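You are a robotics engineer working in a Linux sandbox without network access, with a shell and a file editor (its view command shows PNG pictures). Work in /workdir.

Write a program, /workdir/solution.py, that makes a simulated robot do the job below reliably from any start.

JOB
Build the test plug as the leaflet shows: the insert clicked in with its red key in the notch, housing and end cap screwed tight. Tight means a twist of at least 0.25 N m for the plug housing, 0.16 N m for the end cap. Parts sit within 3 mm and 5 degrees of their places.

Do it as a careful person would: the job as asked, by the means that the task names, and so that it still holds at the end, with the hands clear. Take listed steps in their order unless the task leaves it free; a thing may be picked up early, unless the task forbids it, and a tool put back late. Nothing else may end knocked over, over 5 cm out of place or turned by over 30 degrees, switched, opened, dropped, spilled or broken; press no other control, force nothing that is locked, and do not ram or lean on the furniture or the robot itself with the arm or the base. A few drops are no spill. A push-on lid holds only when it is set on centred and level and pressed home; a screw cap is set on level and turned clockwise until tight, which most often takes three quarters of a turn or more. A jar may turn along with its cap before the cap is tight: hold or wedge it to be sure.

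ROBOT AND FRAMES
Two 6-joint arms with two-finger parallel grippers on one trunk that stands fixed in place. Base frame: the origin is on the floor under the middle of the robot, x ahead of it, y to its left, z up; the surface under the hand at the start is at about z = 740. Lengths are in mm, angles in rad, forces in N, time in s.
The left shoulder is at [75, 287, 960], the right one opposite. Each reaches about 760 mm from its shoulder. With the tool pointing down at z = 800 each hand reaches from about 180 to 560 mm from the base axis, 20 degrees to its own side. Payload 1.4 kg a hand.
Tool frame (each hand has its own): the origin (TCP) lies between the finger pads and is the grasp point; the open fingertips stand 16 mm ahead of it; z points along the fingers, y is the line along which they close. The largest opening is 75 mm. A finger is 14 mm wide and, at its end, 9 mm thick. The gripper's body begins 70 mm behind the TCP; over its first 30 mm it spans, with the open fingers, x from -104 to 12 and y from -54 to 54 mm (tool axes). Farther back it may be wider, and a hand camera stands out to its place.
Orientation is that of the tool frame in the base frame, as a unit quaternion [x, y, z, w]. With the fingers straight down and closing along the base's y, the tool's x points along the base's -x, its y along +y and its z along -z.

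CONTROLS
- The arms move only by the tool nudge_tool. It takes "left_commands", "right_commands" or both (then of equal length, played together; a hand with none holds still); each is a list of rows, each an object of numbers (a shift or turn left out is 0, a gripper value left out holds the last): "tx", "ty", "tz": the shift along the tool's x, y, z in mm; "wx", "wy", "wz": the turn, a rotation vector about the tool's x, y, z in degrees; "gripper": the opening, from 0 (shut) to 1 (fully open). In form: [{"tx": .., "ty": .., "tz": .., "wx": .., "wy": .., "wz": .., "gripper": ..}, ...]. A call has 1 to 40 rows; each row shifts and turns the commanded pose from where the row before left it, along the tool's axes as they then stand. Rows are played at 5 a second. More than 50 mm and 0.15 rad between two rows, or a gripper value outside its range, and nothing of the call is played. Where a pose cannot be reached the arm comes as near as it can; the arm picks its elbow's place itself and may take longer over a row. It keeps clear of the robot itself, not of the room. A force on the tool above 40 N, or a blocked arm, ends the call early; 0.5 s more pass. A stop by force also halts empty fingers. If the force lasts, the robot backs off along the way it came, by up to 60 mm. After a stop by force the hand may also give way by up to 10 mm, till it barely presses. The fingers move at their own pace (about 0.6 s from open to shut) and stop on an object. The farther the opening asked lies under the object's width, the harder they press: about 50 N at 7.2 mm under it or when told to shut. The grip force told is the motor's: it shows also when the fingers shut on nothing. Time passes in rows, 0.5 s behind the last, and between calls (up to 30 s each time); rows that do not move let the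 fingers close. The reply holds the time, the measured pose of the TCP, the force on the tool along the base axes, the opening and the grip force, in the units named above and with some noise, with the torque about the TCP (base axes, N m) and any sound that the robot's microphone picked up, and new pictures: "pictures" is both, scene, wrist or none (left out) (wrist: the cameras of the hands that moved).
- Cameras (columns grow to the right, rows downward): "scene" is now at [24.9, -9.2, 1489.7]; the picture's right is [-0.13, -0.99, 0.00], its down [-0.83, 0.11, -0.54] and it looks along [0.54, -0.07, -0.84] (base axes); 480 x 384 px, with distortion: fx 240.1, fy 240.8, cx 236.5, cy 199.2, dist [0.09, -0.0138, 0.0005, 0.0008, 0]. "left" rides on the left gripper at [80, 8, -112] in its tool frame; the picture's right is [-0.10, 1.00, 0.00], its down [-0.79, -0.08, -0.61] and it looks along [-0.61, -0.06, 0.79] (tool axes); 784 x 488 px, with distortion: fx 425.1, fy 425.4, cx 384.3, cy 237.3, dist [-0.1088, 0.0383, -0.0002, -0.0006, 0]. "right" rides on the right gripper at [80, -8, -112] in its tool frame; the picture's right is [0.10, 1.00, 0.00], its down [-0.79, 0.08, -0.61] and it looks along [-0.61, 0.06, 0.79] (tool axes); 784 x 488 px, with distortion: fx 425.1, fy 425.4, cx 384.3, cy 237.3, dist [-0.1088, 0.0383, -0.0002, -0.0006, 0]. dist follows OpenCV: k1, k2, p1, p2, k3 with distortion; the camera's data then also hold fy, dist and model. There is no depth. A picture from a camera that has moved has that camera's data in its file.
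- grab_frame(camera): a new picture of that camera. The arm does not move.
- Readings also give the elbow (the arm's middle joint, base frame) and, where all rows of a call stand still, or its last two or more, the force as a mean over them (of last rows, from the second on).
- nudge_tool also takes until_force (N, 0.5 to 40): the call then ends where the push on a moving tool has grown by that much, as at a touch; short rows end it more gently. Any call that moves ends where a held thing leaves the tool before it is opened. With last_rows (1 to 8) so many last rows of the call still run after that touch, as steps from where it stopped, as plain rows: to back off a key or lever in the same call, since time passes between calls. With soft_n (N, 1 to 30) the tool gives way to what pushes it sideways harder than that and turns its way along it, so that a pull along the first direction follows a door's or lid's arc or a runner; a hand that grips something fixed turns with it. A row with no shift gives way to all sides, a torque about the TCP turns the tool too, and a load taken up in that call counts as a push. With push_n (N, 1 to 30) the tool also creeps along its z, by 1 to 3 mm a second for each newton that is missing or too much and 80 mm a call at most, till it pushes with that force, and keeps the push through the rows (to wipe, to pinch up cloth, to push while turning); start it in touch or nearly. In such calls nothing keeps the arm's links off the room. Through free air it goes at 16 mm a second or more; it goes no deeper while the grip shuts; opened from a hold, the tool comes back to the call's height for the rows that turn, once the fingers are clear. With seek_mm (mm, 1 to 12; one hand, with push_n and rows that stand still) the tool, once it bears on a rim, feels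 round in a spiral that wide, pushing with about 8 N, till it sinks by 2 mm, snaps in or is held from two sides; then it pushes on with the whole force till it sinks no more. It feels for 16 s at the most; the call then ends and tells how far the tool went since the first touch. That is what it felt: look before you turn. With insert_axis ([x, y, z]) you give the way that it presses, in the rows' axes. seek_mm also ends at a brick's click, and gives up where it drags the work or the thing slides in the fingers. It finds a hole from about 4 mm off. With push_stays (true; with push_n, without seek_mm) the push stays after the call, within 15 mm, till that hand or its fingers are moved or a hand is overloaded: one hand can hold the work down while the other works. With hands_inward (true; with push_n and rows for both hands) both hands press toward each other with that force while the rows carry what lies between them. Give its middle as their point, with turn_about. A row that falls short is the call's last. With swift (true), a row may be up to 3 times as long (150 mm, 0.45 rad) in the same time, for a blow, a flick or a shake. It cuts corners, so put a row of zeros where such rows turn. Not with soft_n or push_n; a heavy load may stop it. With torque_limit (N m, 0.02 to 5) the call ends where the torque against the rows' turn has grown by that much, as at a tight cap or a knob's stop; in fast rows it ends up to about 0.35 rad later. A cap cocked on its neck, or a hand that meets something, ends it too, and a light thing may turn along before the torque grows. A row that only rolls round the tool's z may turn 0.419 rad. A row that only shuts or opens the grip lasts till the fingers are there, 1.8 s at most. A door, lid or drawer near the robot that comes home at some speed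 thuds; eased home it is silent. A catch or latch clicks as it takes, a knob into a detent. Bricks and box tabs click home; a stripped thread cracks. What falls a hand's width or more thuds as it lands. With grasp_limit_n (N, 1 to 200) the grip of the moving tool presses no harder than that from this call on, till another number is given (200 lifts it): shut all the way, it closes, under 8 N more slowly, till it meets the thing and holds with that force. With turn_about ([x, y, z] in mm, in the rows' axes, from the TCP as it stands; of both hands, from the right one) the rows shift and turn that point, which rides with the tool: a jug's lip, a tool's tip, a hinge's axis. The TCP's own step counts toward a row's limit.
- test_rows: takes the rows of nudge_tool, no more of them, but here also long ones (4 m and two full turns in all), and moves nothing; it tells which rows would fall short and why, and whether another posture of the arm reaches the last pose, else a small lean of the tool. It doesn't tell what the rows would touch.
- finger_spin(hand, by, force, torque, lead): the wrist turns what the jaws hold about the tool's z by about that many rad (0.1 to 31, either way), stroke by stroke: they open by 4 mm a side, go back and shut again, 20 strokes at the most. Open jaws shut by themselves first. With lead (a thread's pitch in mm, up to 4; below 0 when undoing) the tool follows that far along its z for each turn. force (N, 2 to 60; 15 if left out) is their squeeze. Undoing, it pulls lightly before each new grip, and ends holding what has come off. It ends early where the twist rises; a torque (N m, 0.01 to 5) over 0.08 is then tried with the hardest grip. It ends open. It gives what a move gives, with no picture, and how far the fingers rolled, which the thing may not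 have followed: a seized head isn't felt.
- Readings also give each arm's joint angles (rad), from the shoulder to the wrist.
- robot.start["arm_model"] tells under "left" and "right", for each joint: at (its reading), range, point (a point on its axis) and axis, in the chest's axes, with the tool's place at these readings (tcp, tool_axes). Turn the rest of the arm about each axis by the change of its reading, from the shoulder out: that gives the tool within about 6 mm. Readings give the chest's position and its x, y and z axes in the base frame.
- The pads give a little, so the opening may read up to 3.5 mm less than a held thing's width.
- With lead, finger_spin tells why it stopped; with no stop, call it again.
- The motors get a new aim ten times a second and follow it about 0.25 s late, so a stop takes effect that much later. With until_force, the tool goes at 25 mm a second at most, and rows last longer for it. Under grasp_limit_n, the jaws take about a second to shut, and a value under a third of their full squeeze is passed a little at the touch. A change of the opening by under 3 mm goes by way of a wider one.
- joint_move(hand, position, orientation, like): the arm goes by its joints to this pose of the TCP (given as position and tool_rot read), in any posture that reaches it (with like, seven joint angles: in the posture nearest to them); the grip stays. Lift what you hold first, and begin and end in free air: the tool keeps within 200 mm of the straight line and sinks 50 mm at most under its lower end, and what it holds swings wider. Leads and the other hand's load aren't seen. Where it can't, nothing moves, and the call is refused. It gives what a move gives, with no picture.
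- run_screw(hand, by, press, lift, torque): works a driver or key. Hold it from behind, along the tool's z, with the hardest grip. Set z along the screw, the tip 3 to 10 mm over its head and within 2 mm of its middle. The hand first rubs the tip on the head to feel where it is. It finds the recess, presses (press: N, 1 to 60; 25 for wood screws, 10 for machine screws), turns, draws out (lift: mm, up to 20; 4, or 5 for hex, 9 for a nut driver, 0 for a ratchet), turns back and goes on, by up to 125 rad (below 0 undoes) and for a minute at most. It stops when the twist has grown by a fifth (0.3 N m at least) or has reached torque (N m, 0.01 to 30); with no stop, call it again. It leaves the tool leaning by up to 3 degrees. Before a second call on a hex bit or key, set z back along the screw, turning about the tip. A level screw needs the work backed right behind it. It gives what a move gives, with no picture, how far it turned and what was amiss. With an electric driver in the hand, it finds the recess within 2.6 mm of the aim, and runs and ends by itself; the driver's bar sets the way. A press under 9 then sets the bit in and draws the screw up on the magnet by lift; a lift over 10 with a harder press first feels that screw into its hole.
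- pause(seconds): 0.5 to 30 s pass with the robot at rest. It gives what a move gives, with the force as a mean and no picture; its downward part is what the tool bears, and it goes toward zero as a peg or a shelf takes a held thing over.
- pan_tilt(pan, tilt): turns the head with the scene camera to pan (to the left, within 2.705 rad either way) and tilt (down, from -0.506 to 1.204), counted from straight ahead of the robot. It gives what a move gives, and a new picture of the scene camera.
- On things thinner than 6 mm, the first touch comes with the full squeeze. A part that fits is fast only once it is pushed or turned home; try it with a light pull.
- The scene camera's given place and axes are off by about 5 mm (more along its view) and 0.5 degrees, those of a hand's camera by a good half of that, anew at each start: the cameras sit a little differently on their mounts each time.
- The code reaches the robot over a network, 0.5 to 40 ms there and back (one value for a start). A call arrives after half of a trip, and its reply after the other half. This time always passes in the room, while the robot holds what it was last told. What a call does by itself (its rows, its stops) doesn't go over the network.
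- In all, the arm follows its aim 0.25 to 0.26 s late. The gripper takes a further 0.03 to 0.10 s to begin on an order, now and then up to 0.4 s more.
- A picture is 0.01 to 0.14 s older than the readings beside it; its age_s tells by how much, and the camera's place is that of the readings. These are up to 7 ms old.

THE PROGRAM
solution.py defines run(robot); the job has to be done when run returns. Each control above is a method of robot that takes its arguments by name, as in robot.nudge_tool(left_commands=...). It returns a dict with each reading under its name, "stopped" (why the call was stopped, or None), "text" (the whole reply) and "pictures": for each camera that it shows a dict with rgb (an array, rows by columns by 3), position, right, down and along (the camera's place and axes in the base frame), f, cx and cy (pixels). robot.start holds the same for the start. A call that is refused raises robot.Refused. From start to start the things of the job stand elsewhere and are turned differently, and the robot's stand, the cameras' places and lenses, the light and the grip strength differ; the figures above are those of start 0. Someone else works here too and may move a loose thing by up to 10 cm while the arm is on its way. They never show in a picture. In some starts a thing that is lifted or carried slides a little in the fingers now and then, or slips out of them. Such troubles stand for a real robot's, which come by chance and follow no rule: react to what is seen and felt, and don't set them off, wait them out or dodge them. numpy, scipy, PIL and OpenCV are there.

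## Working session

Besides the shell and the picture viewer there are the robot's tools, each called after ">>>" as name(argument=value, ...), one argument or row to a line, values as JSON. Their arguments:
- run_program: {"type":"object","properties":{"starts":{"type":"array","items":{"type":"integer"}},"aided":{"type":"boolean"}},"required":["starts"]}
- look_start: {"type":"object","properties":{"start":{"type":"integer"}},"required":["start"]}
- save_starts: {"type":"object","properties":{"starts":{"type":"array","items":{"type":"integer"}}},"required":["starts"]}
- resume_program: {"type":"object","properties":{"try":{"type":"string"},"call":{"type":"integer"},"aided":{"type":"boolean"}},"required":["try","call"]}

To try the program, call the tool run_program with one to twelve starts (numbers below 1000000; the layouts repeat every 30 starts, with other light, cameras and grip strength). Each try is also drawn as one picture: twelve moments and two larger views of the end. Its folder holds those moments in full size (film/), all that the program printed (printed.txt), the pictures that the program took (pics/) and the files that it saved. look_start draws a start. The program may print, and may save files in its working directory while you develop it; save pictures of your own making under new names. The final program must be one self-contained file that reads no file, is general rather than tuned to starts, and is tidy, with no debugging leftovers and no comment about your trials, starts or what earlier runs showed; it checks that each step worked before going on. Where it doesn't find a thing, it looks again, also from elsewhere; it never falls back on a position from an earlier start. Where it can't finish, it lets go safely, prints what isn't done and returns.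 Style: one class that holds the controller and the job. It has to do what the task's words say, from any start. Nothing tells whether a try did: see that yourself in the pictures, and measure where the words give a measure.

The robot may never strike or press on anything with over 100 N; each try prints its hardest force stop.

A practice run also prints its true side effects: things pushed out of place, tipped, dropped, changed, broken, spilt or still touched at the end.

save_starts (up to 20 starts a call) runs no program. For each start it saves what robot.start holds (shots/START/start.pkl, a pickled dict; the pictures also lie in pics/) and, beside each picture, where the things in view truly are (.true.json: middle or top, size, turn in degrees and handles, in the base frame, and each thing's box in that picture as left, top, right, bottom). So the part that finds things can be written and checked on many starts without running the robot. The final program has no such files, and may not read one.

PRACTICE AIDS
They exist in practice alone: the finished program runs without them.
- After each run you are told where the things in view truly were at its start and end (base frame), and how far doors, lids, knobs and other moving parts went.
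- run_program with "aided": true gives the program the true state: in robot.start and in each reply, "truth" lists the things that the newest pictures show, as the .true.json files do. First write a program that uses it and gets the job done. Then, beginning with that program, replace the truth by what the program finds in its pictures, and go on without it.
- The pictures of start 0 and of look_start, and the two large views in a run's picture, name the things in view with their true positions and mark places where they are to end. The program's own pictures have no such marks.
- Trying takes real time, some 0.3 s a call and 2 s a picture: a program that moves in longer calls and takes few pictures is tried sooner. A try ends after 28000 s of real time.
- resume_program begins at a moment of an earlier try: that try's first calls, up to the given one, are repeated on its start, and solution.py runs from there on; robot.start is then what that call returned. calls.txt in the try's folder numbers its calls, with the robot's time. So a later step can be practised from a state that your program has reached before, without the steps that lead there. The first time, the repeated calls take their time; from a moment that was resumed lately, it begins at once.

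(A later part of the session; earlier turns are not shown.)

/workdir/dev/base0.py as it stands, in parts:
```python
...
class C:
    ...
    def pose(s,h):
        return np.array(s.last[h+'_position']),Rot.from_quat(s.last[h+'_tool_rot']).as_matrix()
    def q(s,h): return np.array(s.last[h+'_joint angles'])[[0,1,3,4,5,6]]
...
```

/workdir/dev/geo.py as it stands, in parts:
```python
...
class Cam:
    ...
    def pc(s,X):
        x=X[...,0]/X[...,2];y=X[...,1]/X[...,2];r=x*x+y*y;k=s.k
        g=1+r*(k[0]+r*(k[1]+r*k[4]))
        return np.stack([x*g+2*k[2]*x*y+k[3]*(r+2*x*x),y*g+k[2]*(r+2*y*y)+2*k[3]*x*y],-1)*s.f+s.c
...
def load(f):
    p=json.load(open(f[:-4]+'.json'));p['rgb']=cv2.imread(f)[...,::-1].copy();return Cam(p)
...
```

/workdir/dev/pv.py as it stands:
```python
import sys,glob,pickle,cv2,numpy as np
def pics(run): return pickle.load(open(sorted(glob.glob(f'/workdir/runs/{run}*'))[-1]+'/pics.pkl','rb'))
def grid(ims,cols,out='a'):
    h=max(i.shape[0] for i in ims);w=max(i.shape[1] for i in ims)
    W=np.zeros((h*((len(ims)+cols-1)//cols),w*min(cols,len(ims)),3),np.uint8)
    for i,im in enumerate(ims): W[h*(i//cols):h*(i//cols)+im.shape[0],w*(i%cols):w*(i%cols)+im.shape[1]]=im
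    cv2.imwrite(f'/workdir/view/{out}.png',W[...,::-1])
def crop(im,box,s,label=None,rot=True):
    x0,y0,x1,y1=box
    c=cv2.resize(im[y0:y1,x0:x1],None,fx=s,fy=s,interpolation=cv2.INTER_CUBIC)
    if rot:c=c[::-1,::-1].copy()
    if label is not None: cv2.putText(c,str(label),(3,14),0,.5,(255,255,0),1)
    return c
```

View /workdir/view/a.png

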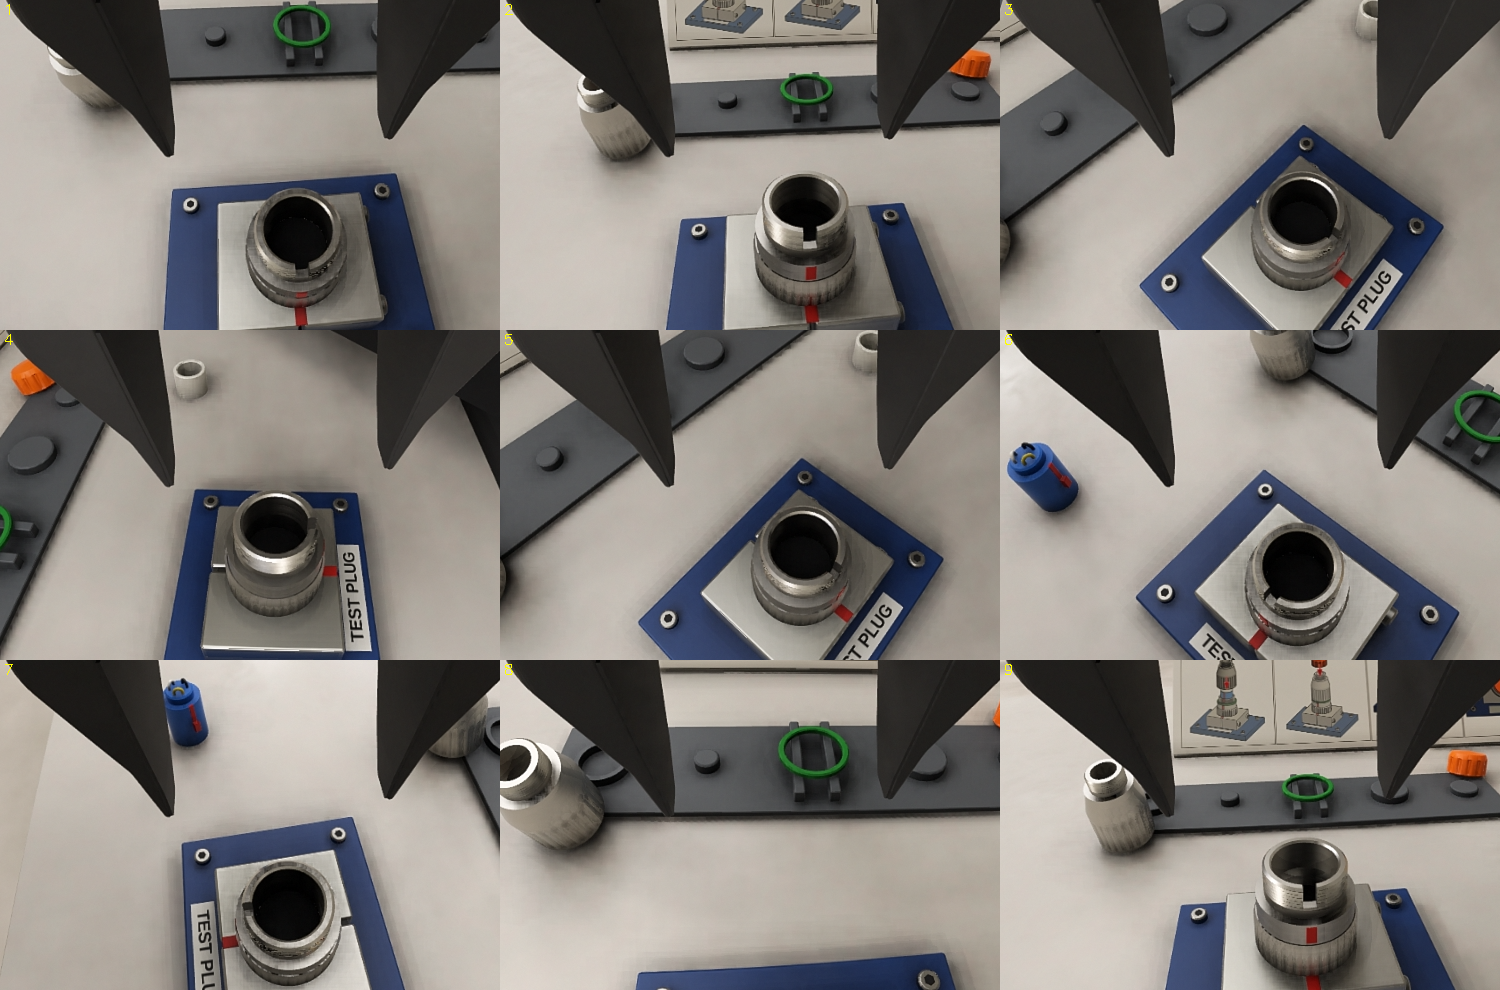

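View /workdir/view/b.png

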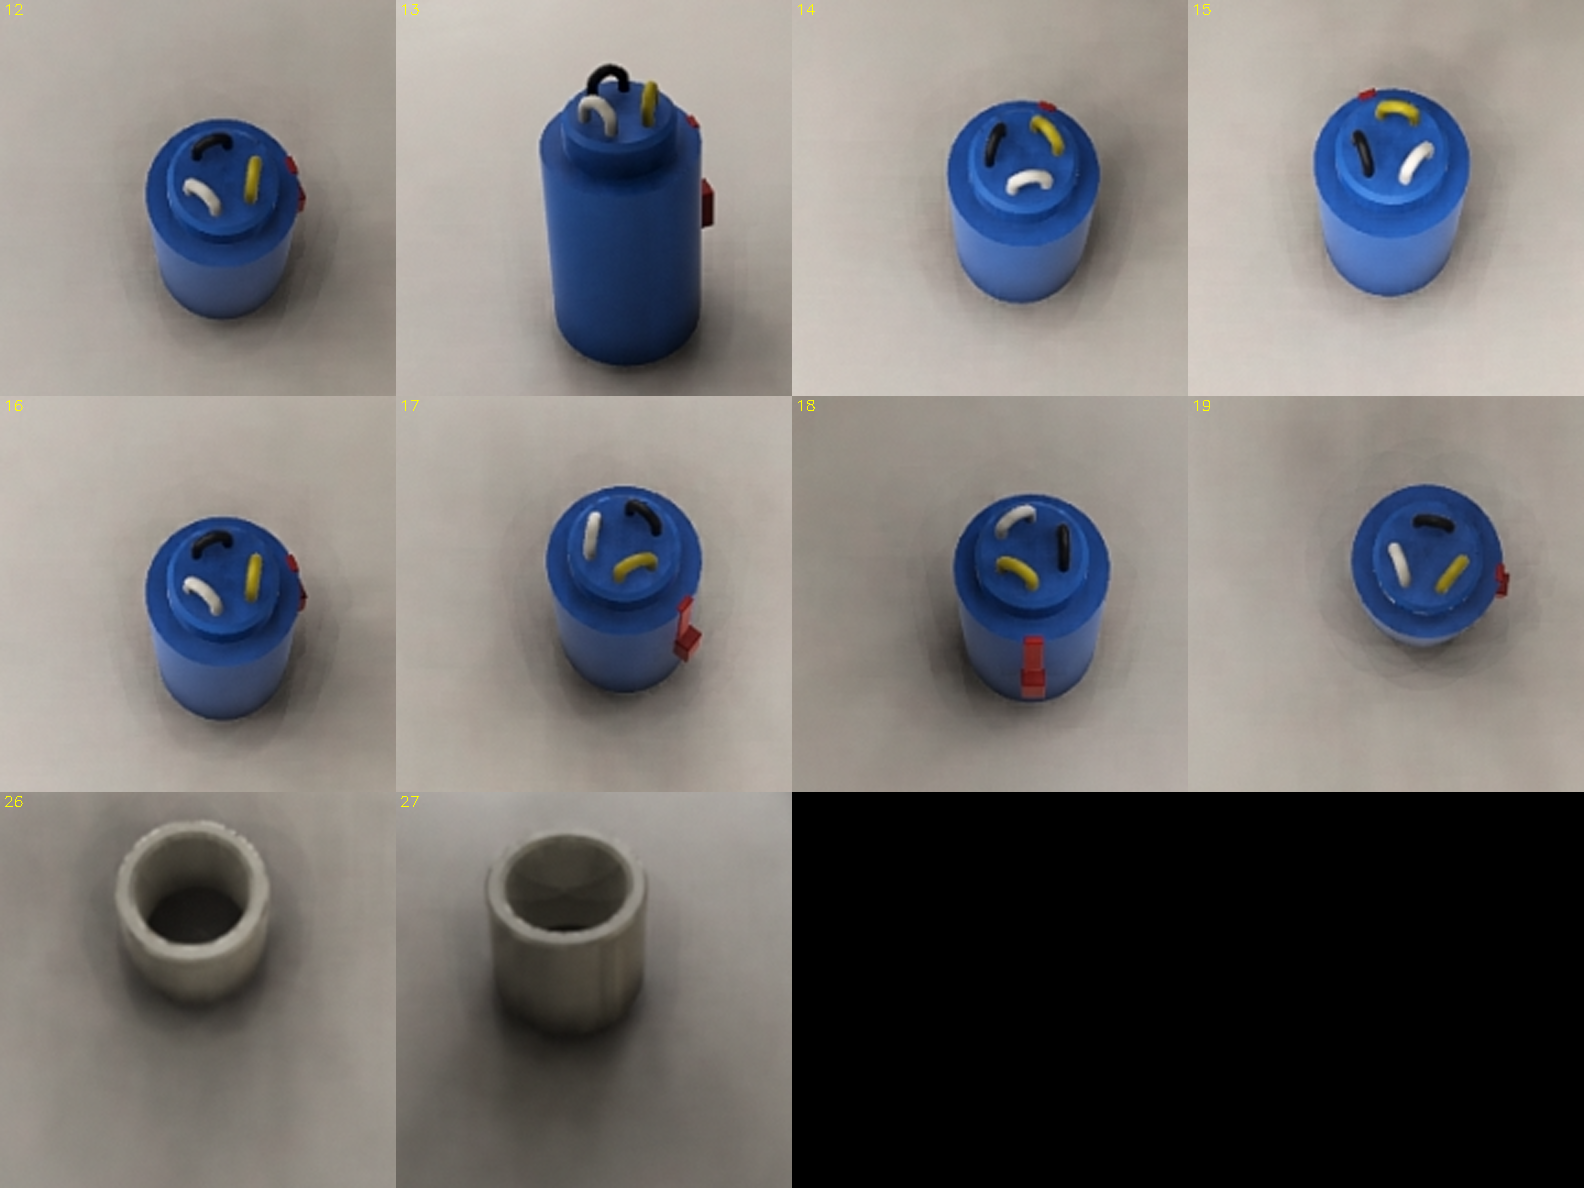

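```bash
cd /workdir; cat > dev/ba0.py <<'E'
import sys;sys.path.insert(0,'dev')
from geo import *; from pv import pics
from scipy.optimize import least_squares
P=pics('006')
obs={3:dict(pBR=(304,124),pFR=(444,226),pBL=(141,285),bBR=(306,143),bFR=(416,226),bBL=(170,282),kBL=(202,257),kFR=(393,230),rim=(303,208)),
4:dict(pBR=(194,160),pFR=(357,163),bBR=(211,171),bFR=(341,175),kBL=(201,322),rim=(274,194)),
6:dict(pBL=(265,139),pFL=(136,268),pBR=(459,283),bBL=(265,160),bFL=(164,263),bBR=(429,284),kBL=(281,174),kFL=(194,259),kBR=(398,266),rim=(301,232)),
7:dict(pFL=(181,184),pBL=(353,157),bFL=(202,195),bBL=(338,174),kFL=(216,207),kBL=(334,191),rim=(289,243)),
2:dict(pBL=(181,219),pBR=(405,203),bBL=(198,230),bBR=(390,215),rim=(305,199)),
1:dict(pBL=(173,189),pBR=(397,173),bBL=(191,204),bBR=(381,190),kBL=(218,203),rim=(296,228))}
cams=[];O=[]
for i,o in obs.items():
    cams.append(Cam(P[i]['pic']));O.append({k:(659-x,329-y) for k,(x,y) in o.items()})
O[0]['ring']=None;del O[0]['ring']
O[5]['ring1']=(659-301,329-25);O[4]['ring1']=(659-306,329-88)
c=load('runs/004_start0/pics/011_left.png');cams.append(c)
z=lambda X,Y:(619.5-X/4,239.5-Y/4)
O.append(dict(bFL=z(252,697),bFR=z(1150,860),bBR=z(1202,277),pFL=z(146,775),pBR=z(1287,237),kFL=z(377,592),kFR=z(1003,695),kBR=z(1073,237),kBL=z(533,165),lBL=z(470,712),lBR=z(935,797),lFR=z(917,906),lFL=z(438,815),rim=z(702,222),
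  ring0=(783-404,487-(657-488)),sleeve0=(783-615,487-(845-488)),cap0=(783-762,487-(698-488))))
O[1].update(lFR=(659-359,329-215),lBR=(659-338,329-215),lFL=(659-370,329-323),sleeve1=(659-190,329-38))
names=dict(pxf=50,pxb=-45,py=60,ph=8,bxf=40,bxb=-35,by=50,bh=11,kx=28,ky=35,kh=28,lx0=32,lx1=46,ly=26,rim=70,x0=492,y0=76,a0=2.35,x1=324,y1=-34,a1=2.35)
def pt(k,m):
    if k=='rim':return[0,0,m['rim']]
    F=k[1]=='F';s=1 if k[2]=='R' else -1
    if k[0]=='p':return[m['pxf'] if F else m['pxb'],s*m['py'],m['ph']]
    if k[0]=='b':return[m['bxf'] if F else m['bxb'],s*m['by'],m['bh']]
    if k[0]=='k':return[m['kx']*(1 if F else -1),s*m['ky'],m['kh']]
    if k[0]=='l':return[m['lx1'] if F else m['lx0'],s*m['ly'],m['ph']]
W=dict(ring1=[422,-170,757],sleeve1=[245,-207,762],ring0=[604,-39,757],sleeve0=[419,-38,762],cap0=[421,-227,760])
def res(x):
    m=dict(zip(names,x));r=[]
    for i,(c,o) in enumerate(zip(cams,O)):
        d=x[len(names)+6*i:][:6];s='0' if i==6 else '1'
        Rf=Rot.from_euler('z',m['a'+s]).as_matrix();tf=np.array([m['x'+s],m['y'+s],740])
        X=np.array([W[k] if k in W else Rf@pt(k,m)+tf for k in o])
        R=Rot.from_rotvec(d[3:]).as_matrix()@c.R
        r+=list((c.pc((X-c.p-d[:3])@R)-np.array(list(o.values()))).ravel())+list(d[:3]/8)+list(d[3:]/0.07)
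    r.append((m['ph']-8)/2)
    return r
s=least_squares(res,np.r_[list(names.values()),np.zeros(6*len(cams))])
print({k:round(v,2) for k,v in zip(names,s.x)},np.std(s.fun))
print(s.x[len(names):].reshape(-1,6)*[1,1,1,57.3,57.3,57.3])
E
python3 dev/ba0.py
```

```text
{'pxf': np.float64(50.65), 'pxb': np.float64(-50.87), 'py': np.float64(66.04), 'ph': np.float64(8.49), 'bxf': np.float64(39.14), 'bxb': np.float64(-39.11), 'by': np.float64(54.38), 'bh': np.float64(12.69), 'kx': np.float64(29.84), 'ky': np.float64(36.26), 'kh': np.float64(33.09), 'lx0': np.float64(35.22), 'lx1': np.float64(47.29), 'ly': np.float64(29.0), 'rim': np.float64(76.26), 'x0': np.float64(498.56), 'y0': np.float64(71.78), 'a0': np.float64(2.35), 'x1': np.float64(318.15), 'y1': np.float64(-35.76), 'a1': np.float64(2.36)} 0.756206863890846
[[-0.32  5.55  5.34  1.11 -0.25  1.99]
 [-2.01  5.02  5.14  1.56 -0.73  1.59]
 [-1.51  4.09  3.05  0.01 -0.13  1.78]
 [-0.61  0.37  1.88  0.74  0.25  1.58]
 [-1.59  3.62  3.07  1.12  0.95  1.78]
 [-2.98 -1.02  4.76  1.89  0.02  1.84]
 [ 9.49  3.1   0.55 -0.28  0.51 -0.18]]
```

```bash
cd /workdir; python3 - <<'E'
import sys;sys.path.insert(0,'dev')
from pv import *
P=pics('006')
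G=[p for p in P if p['name']=='grip']
print([(p['h'],p['last'][p['h']+'_gripper_width']) for p in G])
g=lambda im:(255*(im/255.)**0.55).astype(np.uint8)
grid([crop(g(p['pic']['rgb']),(0,0,784,488),1,i,rot=False) for i,p in enumerate([P[20],G[1],G[3],G[5]])],2,'a')
E
```

```text
[('left', 56.1), ('left', 37.9), ('left', 18.9), ('left', 0.1), ('right', 55.9), ('right', 38.1), ('right', 19.0), ('right', 0.0)]
```

View /workdir/view/a.png

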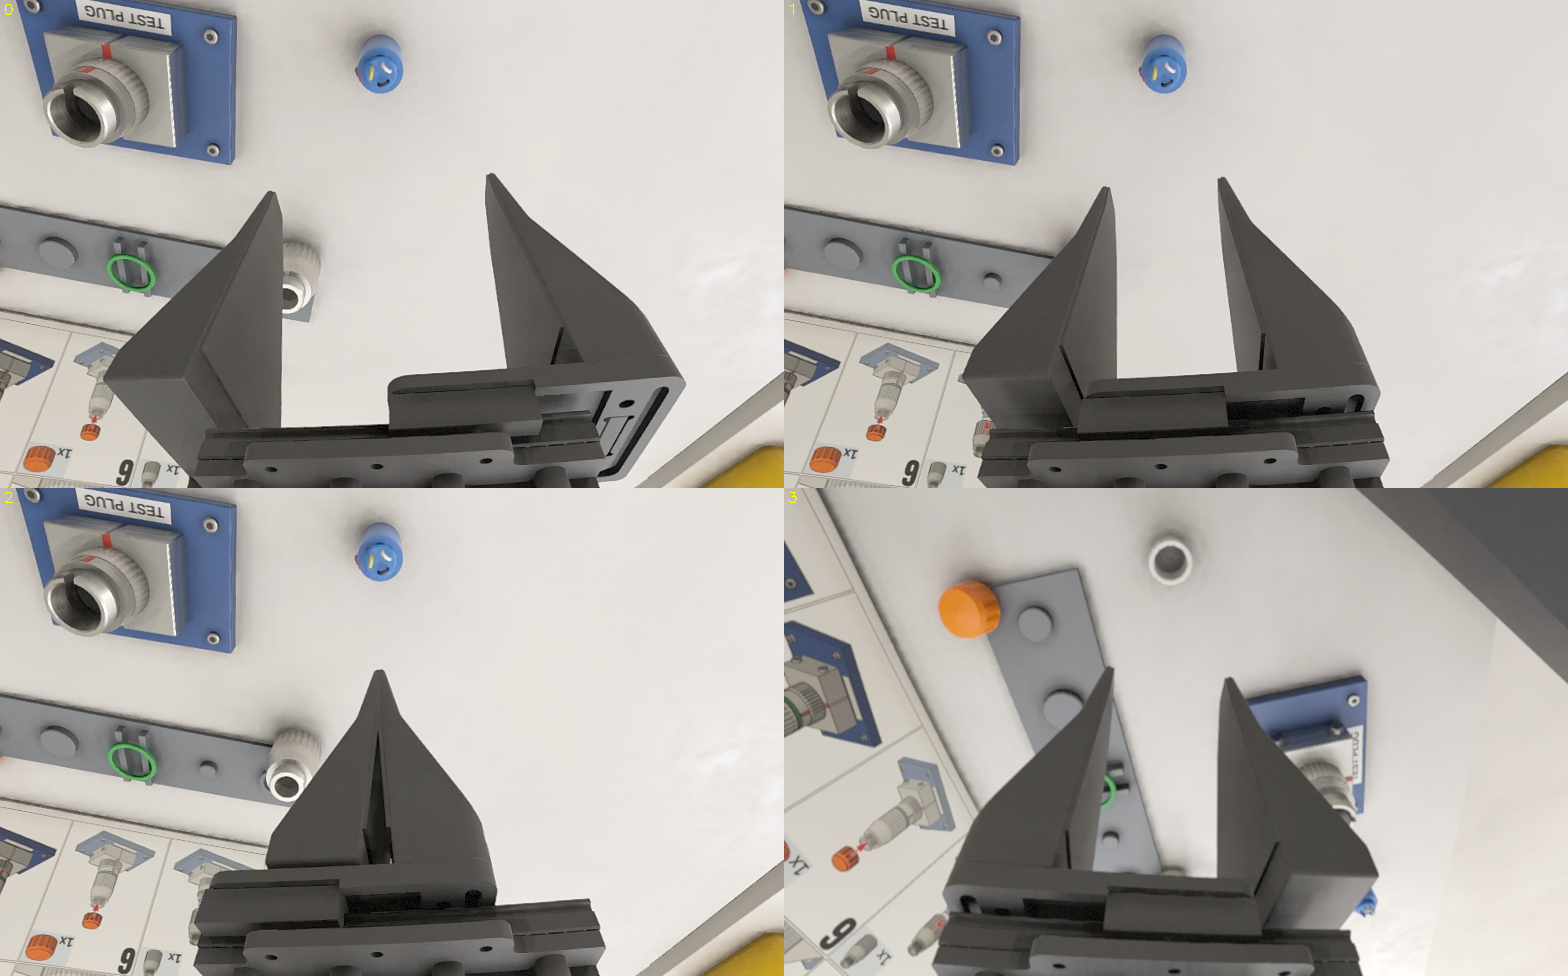

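```bash
cd /workdir; cat > dev/vis.py <<'E'
from types import SimpleNamespace

import cv2
import numpy as np
from scipy.ndimage import gaussian_filter1d
from scipy.spatial.transform import Rotation

UP = np.array([0.0, 0.0, 1.0])

# Colour mixes (of red, green, blue) that are higher inside an edge than outside it.
ANY = (0.0, 0.0, 0.0)
BRIGHT = (0.33, 0.34, 0.33)
DARK = (-0.33, -0.34, -0.33)
BLUE = (-1.0, 0.0, 1.0)
NOT_BLUE = (1.0, 0.0, -1.0)
ORANGE = (1.0, 0.0, -1.0)
GREEN = (-0.7, 1.4, -0.7)
RED = (1.0, -1.0, 0.0)


def frame(position=(0, 0, 0), rotvec=(0, 0, 0)):
    pose = np.eye(4)
    pose[:3, :3] = cv2.Rodrigues(np.array(rotvec, float))[0]
    pose[:3, 3] = position
    return pose


def inverse(pose):
    out = np.eye(4)
    out[:3, :3] = pose[:3, :3].T
    out[:3, 3] = -pose[:3, :3].T @ pose[:3, 3]
    return out


def apply(pose, points):
    return np.asarray(points, float) @ pose[:3, :3].T + pose[:3, 3]


def turn_of(pose):
    return Rotation.from_matrix(pose[:3, :3]).as_rotvec()


def unit(vectors):
    vectors = np.asarray(vectors, float)
    return vectors / np.maximum(np.linalg.norm(vectors, axis=-1, keepdims=True), 1e-9)


def make_view(picture):
    """A picture with its colour cast and brightness evened out, and its camera's data."""
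    rgb = picture["rgb"].astype(np.float32)
    sample = rgb[::4, ::4].reshape(-1, 3)
    level = sample.mean(axis=1)
    white = np.median(sample[(level >= np.percentile(level, 60)) & (level <= np.percentile(level, 90))], axis=0)
    pose = frame(picture["position"])
    pose[:3, :3] = Rotation.from_matrix(np.array([picture[k] for k in ("right", "down", "along")]).T).as_matrix()
    return SimpleNamespace(rgb=rgb * (200.0 / np.maximum(white, 20.0)).astype(np.float32), pose=pose,
                           focal=np.array([picture["f"], picture.get("fy", picture["f"])]),
                           centre=np.array([picture["cx"], picture["cy"]]),
                           dist=np.array(picture.get("dist", np.zeros(5)), float),
                           hidden=np.zeros(rgb.shape[:2], np.uint8))


def project(view, points):
    """Pixels of points that are given in the camera's axes."""
    depth = np.maximum(points[..., 2], 1.0)
    x, y = np.clip(points[..., 0] / depth, -1.5, 1.5), np.clip(points[..., 1] / depth, -1.5, 1.5)
    k1, k2, p1, p2, k3 = view.dist
    r = x * x + y * y
    gain = 1 + r * (k1 + r * (k2 + r * k3))
    bent = np.stack([x * gain + 2 * p1 * x * y + p2 * (r + 2 * x * x),
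                     y * gain + p1 * (r + 2 * y * y) + 2 * p2 * x * y], axis=-1)
    return bent * view.focal + view.centre


def rays(view, pixels):
    """Directions of pixels in the camera's axes."""
    pixels = np.asarray(pixels, float)
    out = np.concatenate([(pixels - view.centre) / view.focal, np.ones(pixels.shape[:-1] + (1,))], axis=-1)
    for _ in range(10):
        out[..., :2] += (pixels - project(view, out)) / view.focal
    return out


def sample(image, pixels, border=0, order=cv2.INTER_LINEAR):
    flat = pixels.reshape(-1, 2).astype(np.float32)
    pad = -len(flat) % 1024
    grid = np.pad(flat, ((0, pad), (0, 0))).reshape(-1, 1024, 2)
    out = cv2.remap(image, grid, None, order, borderMode=cv2.BORDER_CONSTANT, borderValue=(border,) * 4)
    return out.reshape((-1,) + image.shape[2:])[:len(flat)].reshape(pixels.shape[:-1] + image.shape[2:])


# An outline is an array with one row for each edge point:
# place (3), direction along the edge (3), direction out of it (3), colour mix (3), weight (1).

def edge_rows(points, along, outward, colour, weight):
    rows = np.empty((len(points), 13))
    rows[:, 0:3], rows[:, 3:6], rows[:, 6:9], rows[:, 9:12], rows[:, 12] = points, along, outward, colour, weight
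    return rows


def line_edge(start, end, outward, colour, weight=1.0, spacing=2.5):
    start, end = np.array(start, float), np.array(end, float)
    count = max(2, int(np.linalg.norm(end - start) / spacing))
    share = (np.arange(count)[:, None] + 0.5) / count
    return edge_rows(start + share * (end - start), unit(end - start), outward, colour, weight)


def box_edge(x0, x1, y0, y1, z, colour, weight=1.0, trim=1.5):
    return np.vstack([line_edge((x0, y0 + trim, z), (x0, y1 - trim, z), (-1, 0, 0), colour, weight),
                      line_edge((x1, y0 + trim, z), (x1, y1 - trim, z), (1, 0, 0), colour, weight),
                      line_edge((x0 + trim, y0, z), (x1 - trim, y0, z), (0, -1, 0), colour, weight),
                      line_edge((x0 + trim, y1, z), (x1 - trim, y1, z), (0, 1, 0), colour, weight)])


def circle_edge(radius, z, colour, weight=1.0, count=40, centre=(0, 0)):
    angle = (np.arange(count) + 0.5) * 2 * np.pi / count
    out = np.stack([np.cos(angle), np.sin(angle), 0 * angle], axis=1)
    return edge_rows(out * radius + (*centre, z), np.cross(UP, out), out, colour, weight)


def flank_edge(eye, low, high, colour, weight=1.0):
    """The two sides of a cone between (radius, z) pairs, as seen from the eye."""
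    slope = (high[0] - low[0]) / (high[1] - low[1])
    cosine = (low[0] + slope * (eye[2] - low[1])) / max(np.hypot(eye[0], eye[1]), 1e-6)
    if abs(cosine) > 0.95:
        return np.empty((0, 13))
    sides = []
    for sign in (-1, 1):
        angle = np.arctan2(eye[1], eye[0]) + sign * np.arccos(cosine)
        out = np.array([np.cos(angle), np.sin(angle), 0.0])
        sides.append(line_edge(out * low[0] + low[1] * UP, out * high[0] + high[1] * UP, out, colour, weight, 2.0))
    return np.vstack(sides)


def facing(rows, eye):
    """Above 0 where the edge's outer side is turned toward the eye."""
    return np.sum(rows[:, 6:9] * unit((eye - rows[:, :3]) * (1, 1, 0)), axis=1)


def in_sight(rows, eye, solid):
    """The rows that the thing itself does not cover."""
    steps = np.cumsum(np.linspace(0.8, 3.5, 36))[:, None, None]
    return rows[~solid(rows[:, :3] + steps * unit(eye - rows[:, :3])).any(axis=0)]


def in_tube(points, outer, inner=None):
    """Whether points lie in a turned body, whose walls are lists of (radius, z)."""
    radius, z = np.hypot(points[..., 0], points[..., 1]), points[..., 2]
    outer = np.array(outer, float)
    inside = (z > outer[0, 1] + 0.2) & (z < outer[-1, 1] - 0.2) & (radius < np.interp(z, outer[:, 1], outer[:, 0]) - 0.25)
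    if inner is not None:
        inner = np.array(inner, float)
        inside &= radius > np.interp(z, inner[:, 1], inner[:, 0]) + 0.25
    return inside


def on_picture(view, pose, rows):
    """Pixels and outward normals of outline rows, for a thing at this pose in the camera's axes."""
    pixels = project(view, apply(pose, rows[:, :3]))
    along = unit(project(view, apply(pose, rows[:, :3] + 0.1 * rows[:, 3:6])) - pixels)
    normal = along[:, ::-1] * (1, -1)
    outward = project(view, apply(pose, rows[:, :3] + 0.1 * rows[:, 6:9])) - pixels
    return pixels, normal * np.where(np.sum(normal * outward, axis=1) < 0, -1, 1)[:, None]


def contrast(slope, colours):
    """How much a change of colour along the outward normal looks like the edge that is sought."""
    signed = -np.sum(slope * colours, axis=-1)
    plain = np.sqrt(np.mean(slope ** 2, axis=-1))
    return np.where(np.any(colours != 0, axis=-1), np.maximum(signed, 0), plain)


def find_edges(view, pixels, normals, colours, reach):
    """For each point the offset along its normal to the likeliest edge, and that edge's strength."""
    offsets = np.arange(-2 * np.ceil(reach) - 4, 2 * np.ceil(reach) + 4.1) / 2
    across = pixels[:, None] + offsets[None, :, None] * normals[:, None]
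    along = normals[:, None, ::-1] * (1, -1)
    profile = sum(sample(view.rgb, across + step * along) for step in (-1, 0, 1)) / 3
    strength = contrast(2 * gaussian_filter1d(profile, 1.3, axis=1, order=1), colours[:, None])
    strength[:, :3] = strength[:, -3:] = 0
    covered = cv2.dilate(sample(view.hidden, across, 1, cv2.INTER_NEAREST), np.ones((1, 7), np.uint8)) > 0
    peak = (strength >= np.roll(strength, 1, 1)) & (strength > np.roll(strength, -1, 1)) & ~covered
    merit = peak * strength / (strength + 8) * np.exp(-0.5 * (offsets / (0.7 * reach)) ** 2)
    best, index = np.clip(merit.argmax(axis=1), 4, len(offsets) - 5), np.arange(len(pixels))
    before, top, after = (strength[index, best + step] for step in (-1, 0, 1))
    shift = np.clip(0.5 * (before - after) / np.minimum(before - 2 * top + after, -1e-6), -0.5, 0.5)
    return offsets[best] + shift / 2, np.where(merit[index, best] > 0, top, 0), ~covered[:, len(offsets) // 2]
E
cat > dev/shape.py <<'E'
import sys;sys.path.insert(0,'/workdir/dev')
from vis import *
import json,pickle
np.set_printoptions(precision=2,suppress=True,linewidth=150)
def loadview(f):
    p=json.load(open(f[:-4]+'.json'));p['rgb']=cv2.imread(f)[...,::-1].copy();return make_view(p)
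def darkmask(v):
    d=(v.rgb.max(2)<70).astype(np.uint8); d=cv2.morphologyEx(d,cv2.MORPH_OPEN,np.ones((3,3),np.uint8))
    n,l=cv2.connectedComponents(d); keep=set(np.unique(l[380:,150:650]))-{0}
    v.hidden=cv2.dilate(np.isin(l,list(keep)).astype(np.uint8),np.ones((5,5),np.uint8)); v.hidden[:165]=0; v.hidden[350:]=1
def draw(v,pose,rows,im=None,s=1,col=(255,0,255)):
    if im is None: im=cv2.resize(np.clip(v.rgb,0,255).astype(np.uint8),None,fx=s,fy=s,interpolation=cv2.INTER_CUBIC)
    px,_=on_picture(v,pose,rows)
    for p in px: cv2.circle(im,tuple(int(round(((a+.5)*s-.5)*16)) for a in p),12,col,-1,cv2.LINE_AA,4)
    return im
def fit_shape(items,outline,par,free,reaches=(8,6,4,3,2,2,1.5,1.5),psig={},extra=None):
    """items: list of dict(view,pose,prior(pose),sigma(6),**); outline(par,eye,item)->(rows, keep mask)"""
    par=dict(par);par0=dict(par);n=len(free)
    for reach in reaches:
        N=n+6*len(items);H=np.zeros((N,N));g=np.zeros(N);allr=[]
        for i,it in enumerate(items):
            v,M=it['view'],it['pose'];eye=inverse(M)[:3,3]
            rows,keep=outline(par,eye,it);rows=rows[keep]
            px,nr=on_picture(v,M,rows);off,st,ok=find_edges(v,px,nr,rows[:,9:12],reach)
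            J=np.zeros((len(px),n+6))
            for k,name in enumerate(free):
                r2=outline({**par,name:par[name]+1e-3},eye,it)[0]
                if len(r2)==len(keep): J[:,k]=np.sum((project(v,apply(M,r2[keep,:3]))-px)*nr,1)/1e-3
            for k in range(6):
                d=np.zeros(6);d[k]=1e-4
                J[:,n+k]=np.sum((project(v,apply(M@frame(d[:3],d[3:]),rows[:,:3]))-px)*nr,1)/1e-4
            w=rows[:,12]*ok*st/(st+5)/(1+(off/(0.4*reach))**2)**2/max(0.5,0.3*reach)**2
            idx=np.r_[np.arange(n),n+6*i+np.arange(6)]
            H[np.ix_(idx,idx)]+=J.T@(J*w[:,None]);g[idx]+=J.T@(w*off)
            D=inverse(M)@it['prior'];e=np.r_[D[:3,3],turn_of(D)];s=1/np.array(it['sigma'],float)**2
            H[idx[n:],idx[n:]]+=s;g[idx[n:]]+=s*e
            good=ok&(st>2)&(abs(off)<1);it['score']=good.sum()/max(1,ok.sum());it['rms']=np.sqrt(np.mean(off[good]**2)) if good.any() else 9;it['rows']=rows;it['off']=off
        for k,name in enumerate(free):
            s=1/psig.get(name,2.)**2;H[k,k]+=s;g[k]+=s*(par0[name]-par[name])
        d=np.linalg.solve(H,g)
        for k,name in enumerate(free): par[name]+=d[k]
        for i,it in enumerate(items):
            e=d[n+6*i:][:6];it['pose']=it['pose']@frame(e[:3],e[3:])
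    sd=np.sqrt(np.diag(np.linalg.inv(H)))
    print({k:'%.2f±%.2f'%(par[k],sd[i]) for i,k in enumerate(free)})
    return par
def sight(rows,eye,solid):
    steps=np.cumsum(np.linspace(0.8,3.5,36))[:,None,None]
    return ~solid(rows[:,:3]+steps*unit(eye-rows[:,:3])).any(axis=0)
E
cat > dev/fixshape.py <<'E'
from shape import *; from pv import *
from scipy.optimize import least_squares
import io,contextlib
with contextlib.redirect_stdout(io.StringIO()): exec(open('dev/ba0.py').read())
m=dict(zip(names,s.x));items=[]
srcs=[make_view(P[i]['pic']) for i in obs]+[loadview('runs/004_start0/pics/011_left.png')]
for i,v in enumerate(srcs):
    d=s.x[len(names)+6*i:][:6];k='0' if i==6 else '1'
    cam=v.pose.copy();cam[:3,3]+=d[:3];cam[:3,:3]=Rot.from_rotvec(d[3:]).as_matrix()@cam[:3,:3]
    M=inverse(cam)@frame([m['x'+k],m['y'+k],740],[0,0,m['a'+k]]);M[:3,3]/=1.016;darkmask(v)
    items.append(dict(view=v,pose=M,prior=M,sigma=[5,5,5,.1,.1,.1]))
    if i in(0,2,3,4):
        pass
for j,i in((9,2),(5,3)):
    v=make_view(P[j]['pic']);darkmask(v);o=items[list(obs).index(i)]
    M=inverse(v.pose)@o['view'].pose@o['pose'];items.append(dict(view=v,pose=M,prior=M,sigma=[5,5,5,.1,.1,.1]))
for f in('010_left','012_left'):
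    v=loadview(f'runs/004_start0/pics/{f}.png');darkmask(v);o=items[6]
    M=inverse(v.pose)@o['view'].pose@o['pose'];items.append(dict(view=v,pose=M,prior=M,sigma=[5,5,5,.1,.1,.1]))
par=dict(px=50,py=65,ph=8,pb=0.,bx=38.5,by=53.5,bh=12.5,br=2.,kx=29,ky=36,kh=32,lx0=34.6,lx1=46.5,ly=28.5,rim=75,ri=13.5,ro=16.5,sw=2.5,fr=21,fh=62)
def outline(p,eye,it):
    def solid(X):
        return (np.abs(X[...,0])<p['kx']+.5)&(np.abs(X[...,1])<p['ky']+.5)&(X[...,2]<p['kh']-.5)|in_tube(X,[(p['fr'],0),(p['fr'],p['fh']),(p['ro'],p['fh']+.01),(p['ro'],p['rim'])],[(p['ri'],0),(p['ri'],80)])
    top=box_edge(-p['px'],p['px'],-p['py'],p['py'],p['ph'],BLUE,trim=4.1)
    bot=box_edge(-p['px'],p['px'],-p['py'],p['py'],p['pb'],BLUE,trim=4.1)
    R=[top,bot];K=[np.sum(top[:,6:9]*(eye-top[:,:3]),1)<0,np.sum(bot[:,6:9]*(eye-bot[:,:3]),1)>0]
    for sx in(-1,1):
        for sy in(-1,1): R.append(circle_edge(p['br'],p['bh'],DARK,1,8,(sx*p['bx'],sy*p['by'])))
    R.append(box_edge(p['lx0'],p['lx1'],-p['ly'],p['ly'],p['ph'],BRIGHT,trim=1.4))
    R.append(circle_edge(p['ri'],p['rim'],DARK))
    R.append(circle_edge(p['ro'],p['rim'],ANY,.3))
    R.append(circle_edge(p['fr'],p['fh'],ANY,.3))
    for sg in(-1,1): R.append(line_edge((22,sg*p['sw'],p['kh']),(28,sg*p['sw'],p['kh']),(0,sg,0),RED,spacing=1.9))
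    K+=[np.ones(len(r),bool) for r in R[2:]]
    blk=box_edge(-p['kx'],p['kx'],-p['ky'],p['ky'],p['kh'],NOT_BLUE,trim=2.1);R.append(blk);K.append(np.sum(blk[:,6:9]*(eye-blk[:,:3]),1)<0)
    R=np.vstack(R);return R,np.concatenate(K)&sight(R,eye,solid)
fit_shape(items,outline,par,[],reaches=(12,10,8,6,4))
par=fit_shape(items,outline,par,[k for k in par if k not in('ph','py')],reaches=(4,3,3,2,2,1.5,1.5,1.5))
print([(round(i['score'],2),round(i['rms'],2)) for i in items])
pickle.dump((par,items),open('dev/fix.pkl','wb'))
grid([crop(draw(items[i]['view'],items[i]['pose'],items[i]['rows'],s=2.5),(650,0,1500,600),1,i) for i in(0,6,7,10)],2)
E
PYTHONPATH=dev python3 dev/fixshape.py
```

```text
Traceback (most recent call last):
  File "/workdir/dev/fixshape.py", line 1, in <module>
    from shape import *; from pv import *
    ^^^^^^^^^^^^^^^^^^^
  File "/workdir/dev/shape.py", line 2, in <module>
    from vis import *
  File "/workdir/dev/vis.py", line 3, in <module>
    import cv2
ModuleNotFoundError: No module named 'cv2'
```

View /workdir/view/a.png

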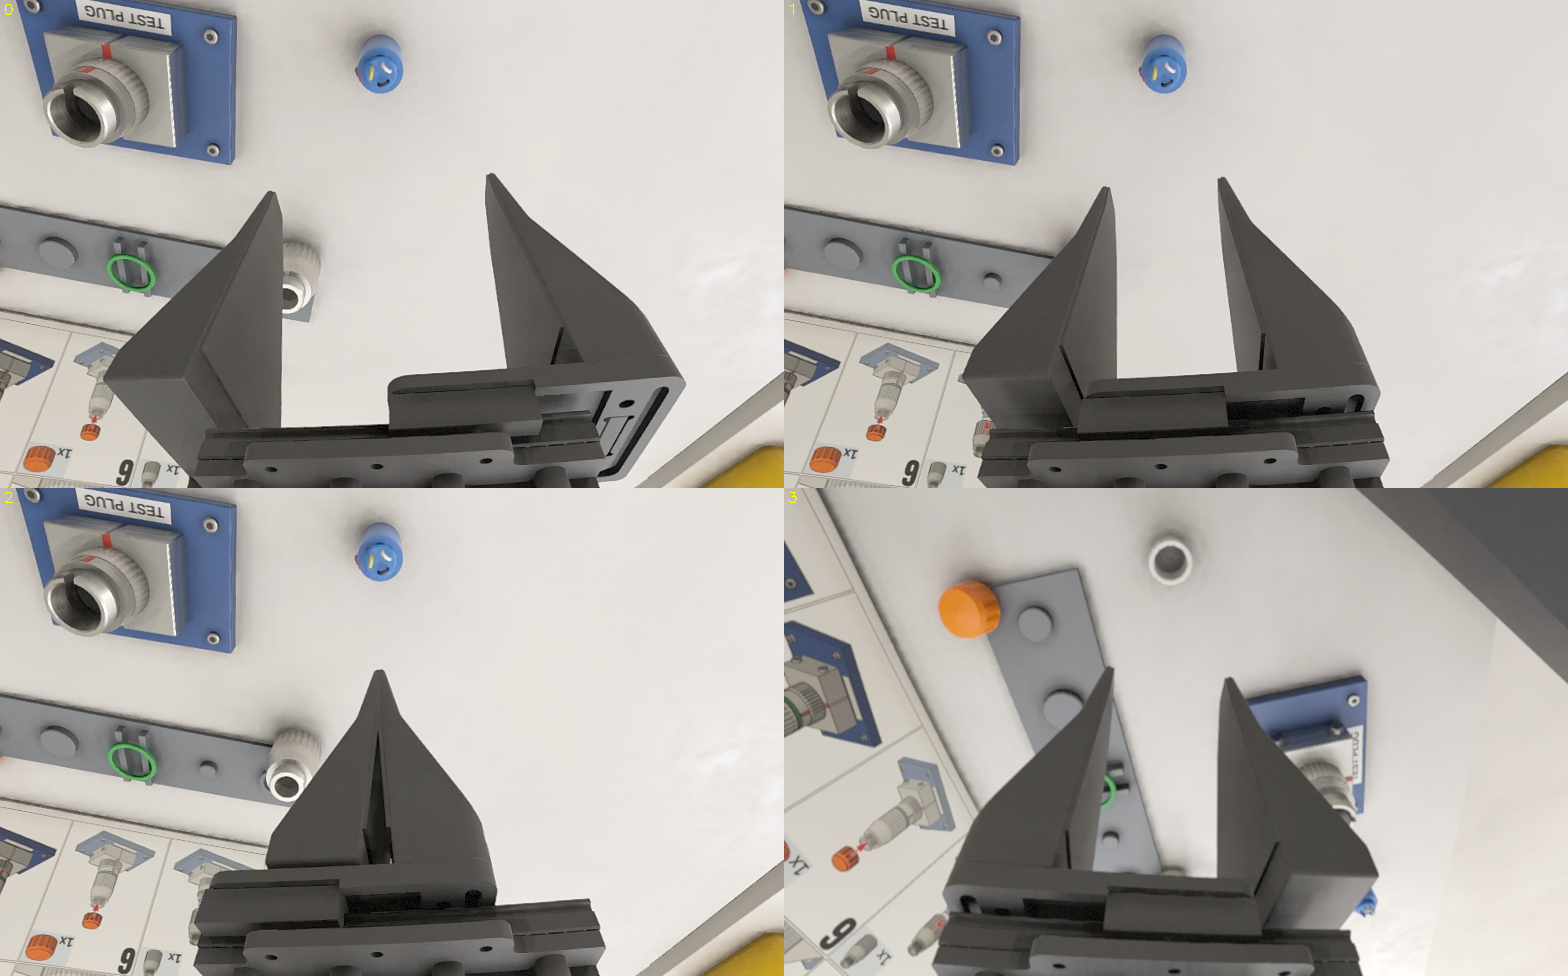

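```bash
cd /workdir; python3 dev/fixshape.py
```

```text
{}
{'px': '49.85±0.03', 'pb': '3.77±0.37', 'bx': '38.30±0.05', 'by': '53.54±0.05', 'bh': '12.45±0.09', 'br': '1.96±0.02', 'kx': '29.93±0.05', 'ky': '36.17±0.04', 'kh': '32.43±0.12', 'lx0': '34.21±0.03', 'lx1': '46.47±0.04', 'ly': '28.61±0.07', 'rim': '71.83±0.13', 'ri': '13.59±0.02', 'ro': '16.82±0.04', 'sw': '2.48±0.04', 'fr': '20.80±0.05', 'fh': '58.72±0.17'}
[(np.float64(0.92), np.float64(0.32)), (np.float64(0.86), np.float64(0.41)), (np.float64(0.91), np.float64(0.33)), (np.float64(0.91), np.float64(0.31)), (np.float64(0.83), np.float64(0.36)), (np.float64(0.9), np.float64(0.36)), (np.float64(0.88), np.float64(0.34)), (np.float64(0.86), np.float64(0.35)), (np.float64(0.92), np.float64(0.32)), (np.float64(0.86), np.float64(0.36)), (np.float64(0.85), np.float64(0.4))]
```

View /workdir/view/a.png

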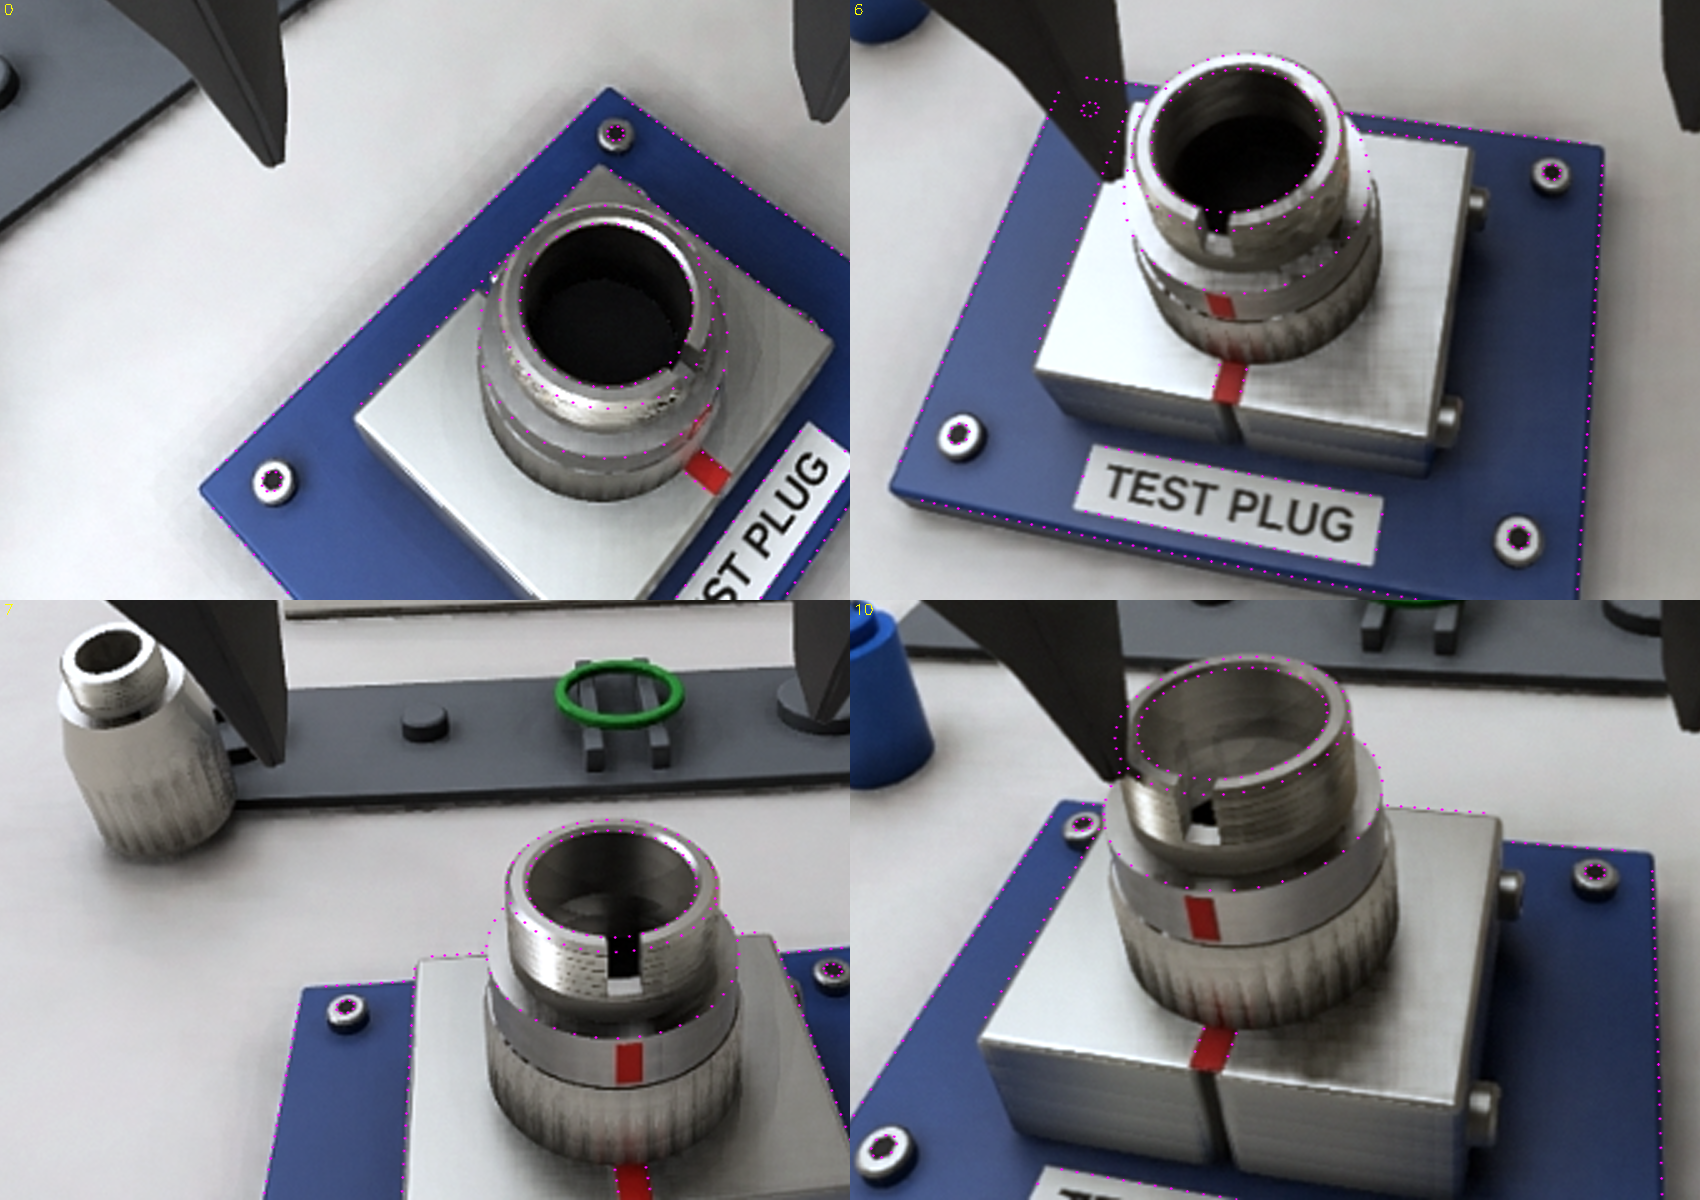

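```bash
cd /workdir; cat > dev/fing.py <<'E'
from shape import *; from pv import *
from scipy.optimize import least_squares
def toolpose(last,h):
    T=frame(last[h+'_position']);T[:3,:3]=Rotation.from_quat(last[h+'_tool_rot']).as_matrix();return T
P=pics('006')
# nominal mounts
for h in('left','right'):
    Ms=[]
    for s in range(30):
        d=pickle.load(open(f'shots/{s}/start.pkl','rb'));v=make_view(d['pictures'][h]);M=inverse(toolpose(d,h))@v.pose;Ms.append(np.r_[M[:3,3],turn_of(M),v.focal,v.centre,d[h+'_gripper_width']])
    np.set_printoptions(precision=4);print(h,np.mean(Ms,0),np.std(Ms,0));np.set_printoptions(precision=2)
v=make_view(P[20]['pic']);M=inverse(v.pose)@toolpose(P[20]['last'],'left')
o={'tip':[(74.8,-1,272,191),(37.9,-1,322,187),(74.8,1,490,174),(37.9,1,438,178)],'ik':[(74.8,-1,282,216),(37.9,-1,331,210),(74.8,1,486,198),(37.9,1,434,200)],
'ib':[(74.8,-1,281,380),(37.9,-1,333,375),(74.8,1,507,367),(37.9,1,454,372)],'ok':[(74.8,-1,228,245),(37.9,-1,293,232),(74.8,1,528,215),(37.9,1,466,220)],
'sh':[(74.8,-1,118,345),(74.8,1,634,302),(37.9,1,556,305)],'co':[(74.8,1,686,382),(37.9,1,596,387),(0,1,496,400)],'co2':[(74.8,-1,104,378),(37.9,-1,180,376),(0,-1,266,378)]}
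for k,L in o.items():
    f=lambda x:np.concatenate([project(v,apply(M,[x[0],sg*(w/2+x[1]),x[2]]))-(a,b) for w,sg,a,b in L])
    r=least_squares(f,[0,0,0.]);print(k,r.x,np.abs(r.fun).max())
grid([crop((255*(P[i]['pic']['rgb']/255.)**0.6).astype(np.uint8),b,6,i,rot=False) for i,b in((20,(220,170,300,270)),(20,(470,160,550,260)),(24,(340,170,420,270)))],3)
E
python3 dev/fing.py
```

```text
left [  79.9245    7.8699 -112.058    -0.496    -0.5474    1.6015  425.1     425.4     384.3     237.3      75.0233] [0.357  0.4055 0.1746 0.0009 0.0012 0.0011 0.     0.     0.     0.     0.1802]
right [  80.0822   -7.9648 -111.4756   -0.5335   -0.4835    1.4155  425.1     425.4     384.3     237.3      75.04  ] [0.4783 0.4337 0.1604 0.0009 0.0011 0.001  0.     0.     0.     0.     0.12  ]
tip [10.44 -1.05  6.68] 6.1757498313173755
ik [ 2.37 -2.6   5.06] 5.392835142371325
ib [-33.9   -0.97 -34.78] 6.870665760863403
ok [ 15.36   2.57 -24.64] 9.191656128062846
sh [ 19.18  13.21 -59.69] 13.885111612135915
co [  4.54  21.7  -67.79] 2.8435338136198993
co2 [  6.57  24.75 -61.04] 3.1966420373170195
```

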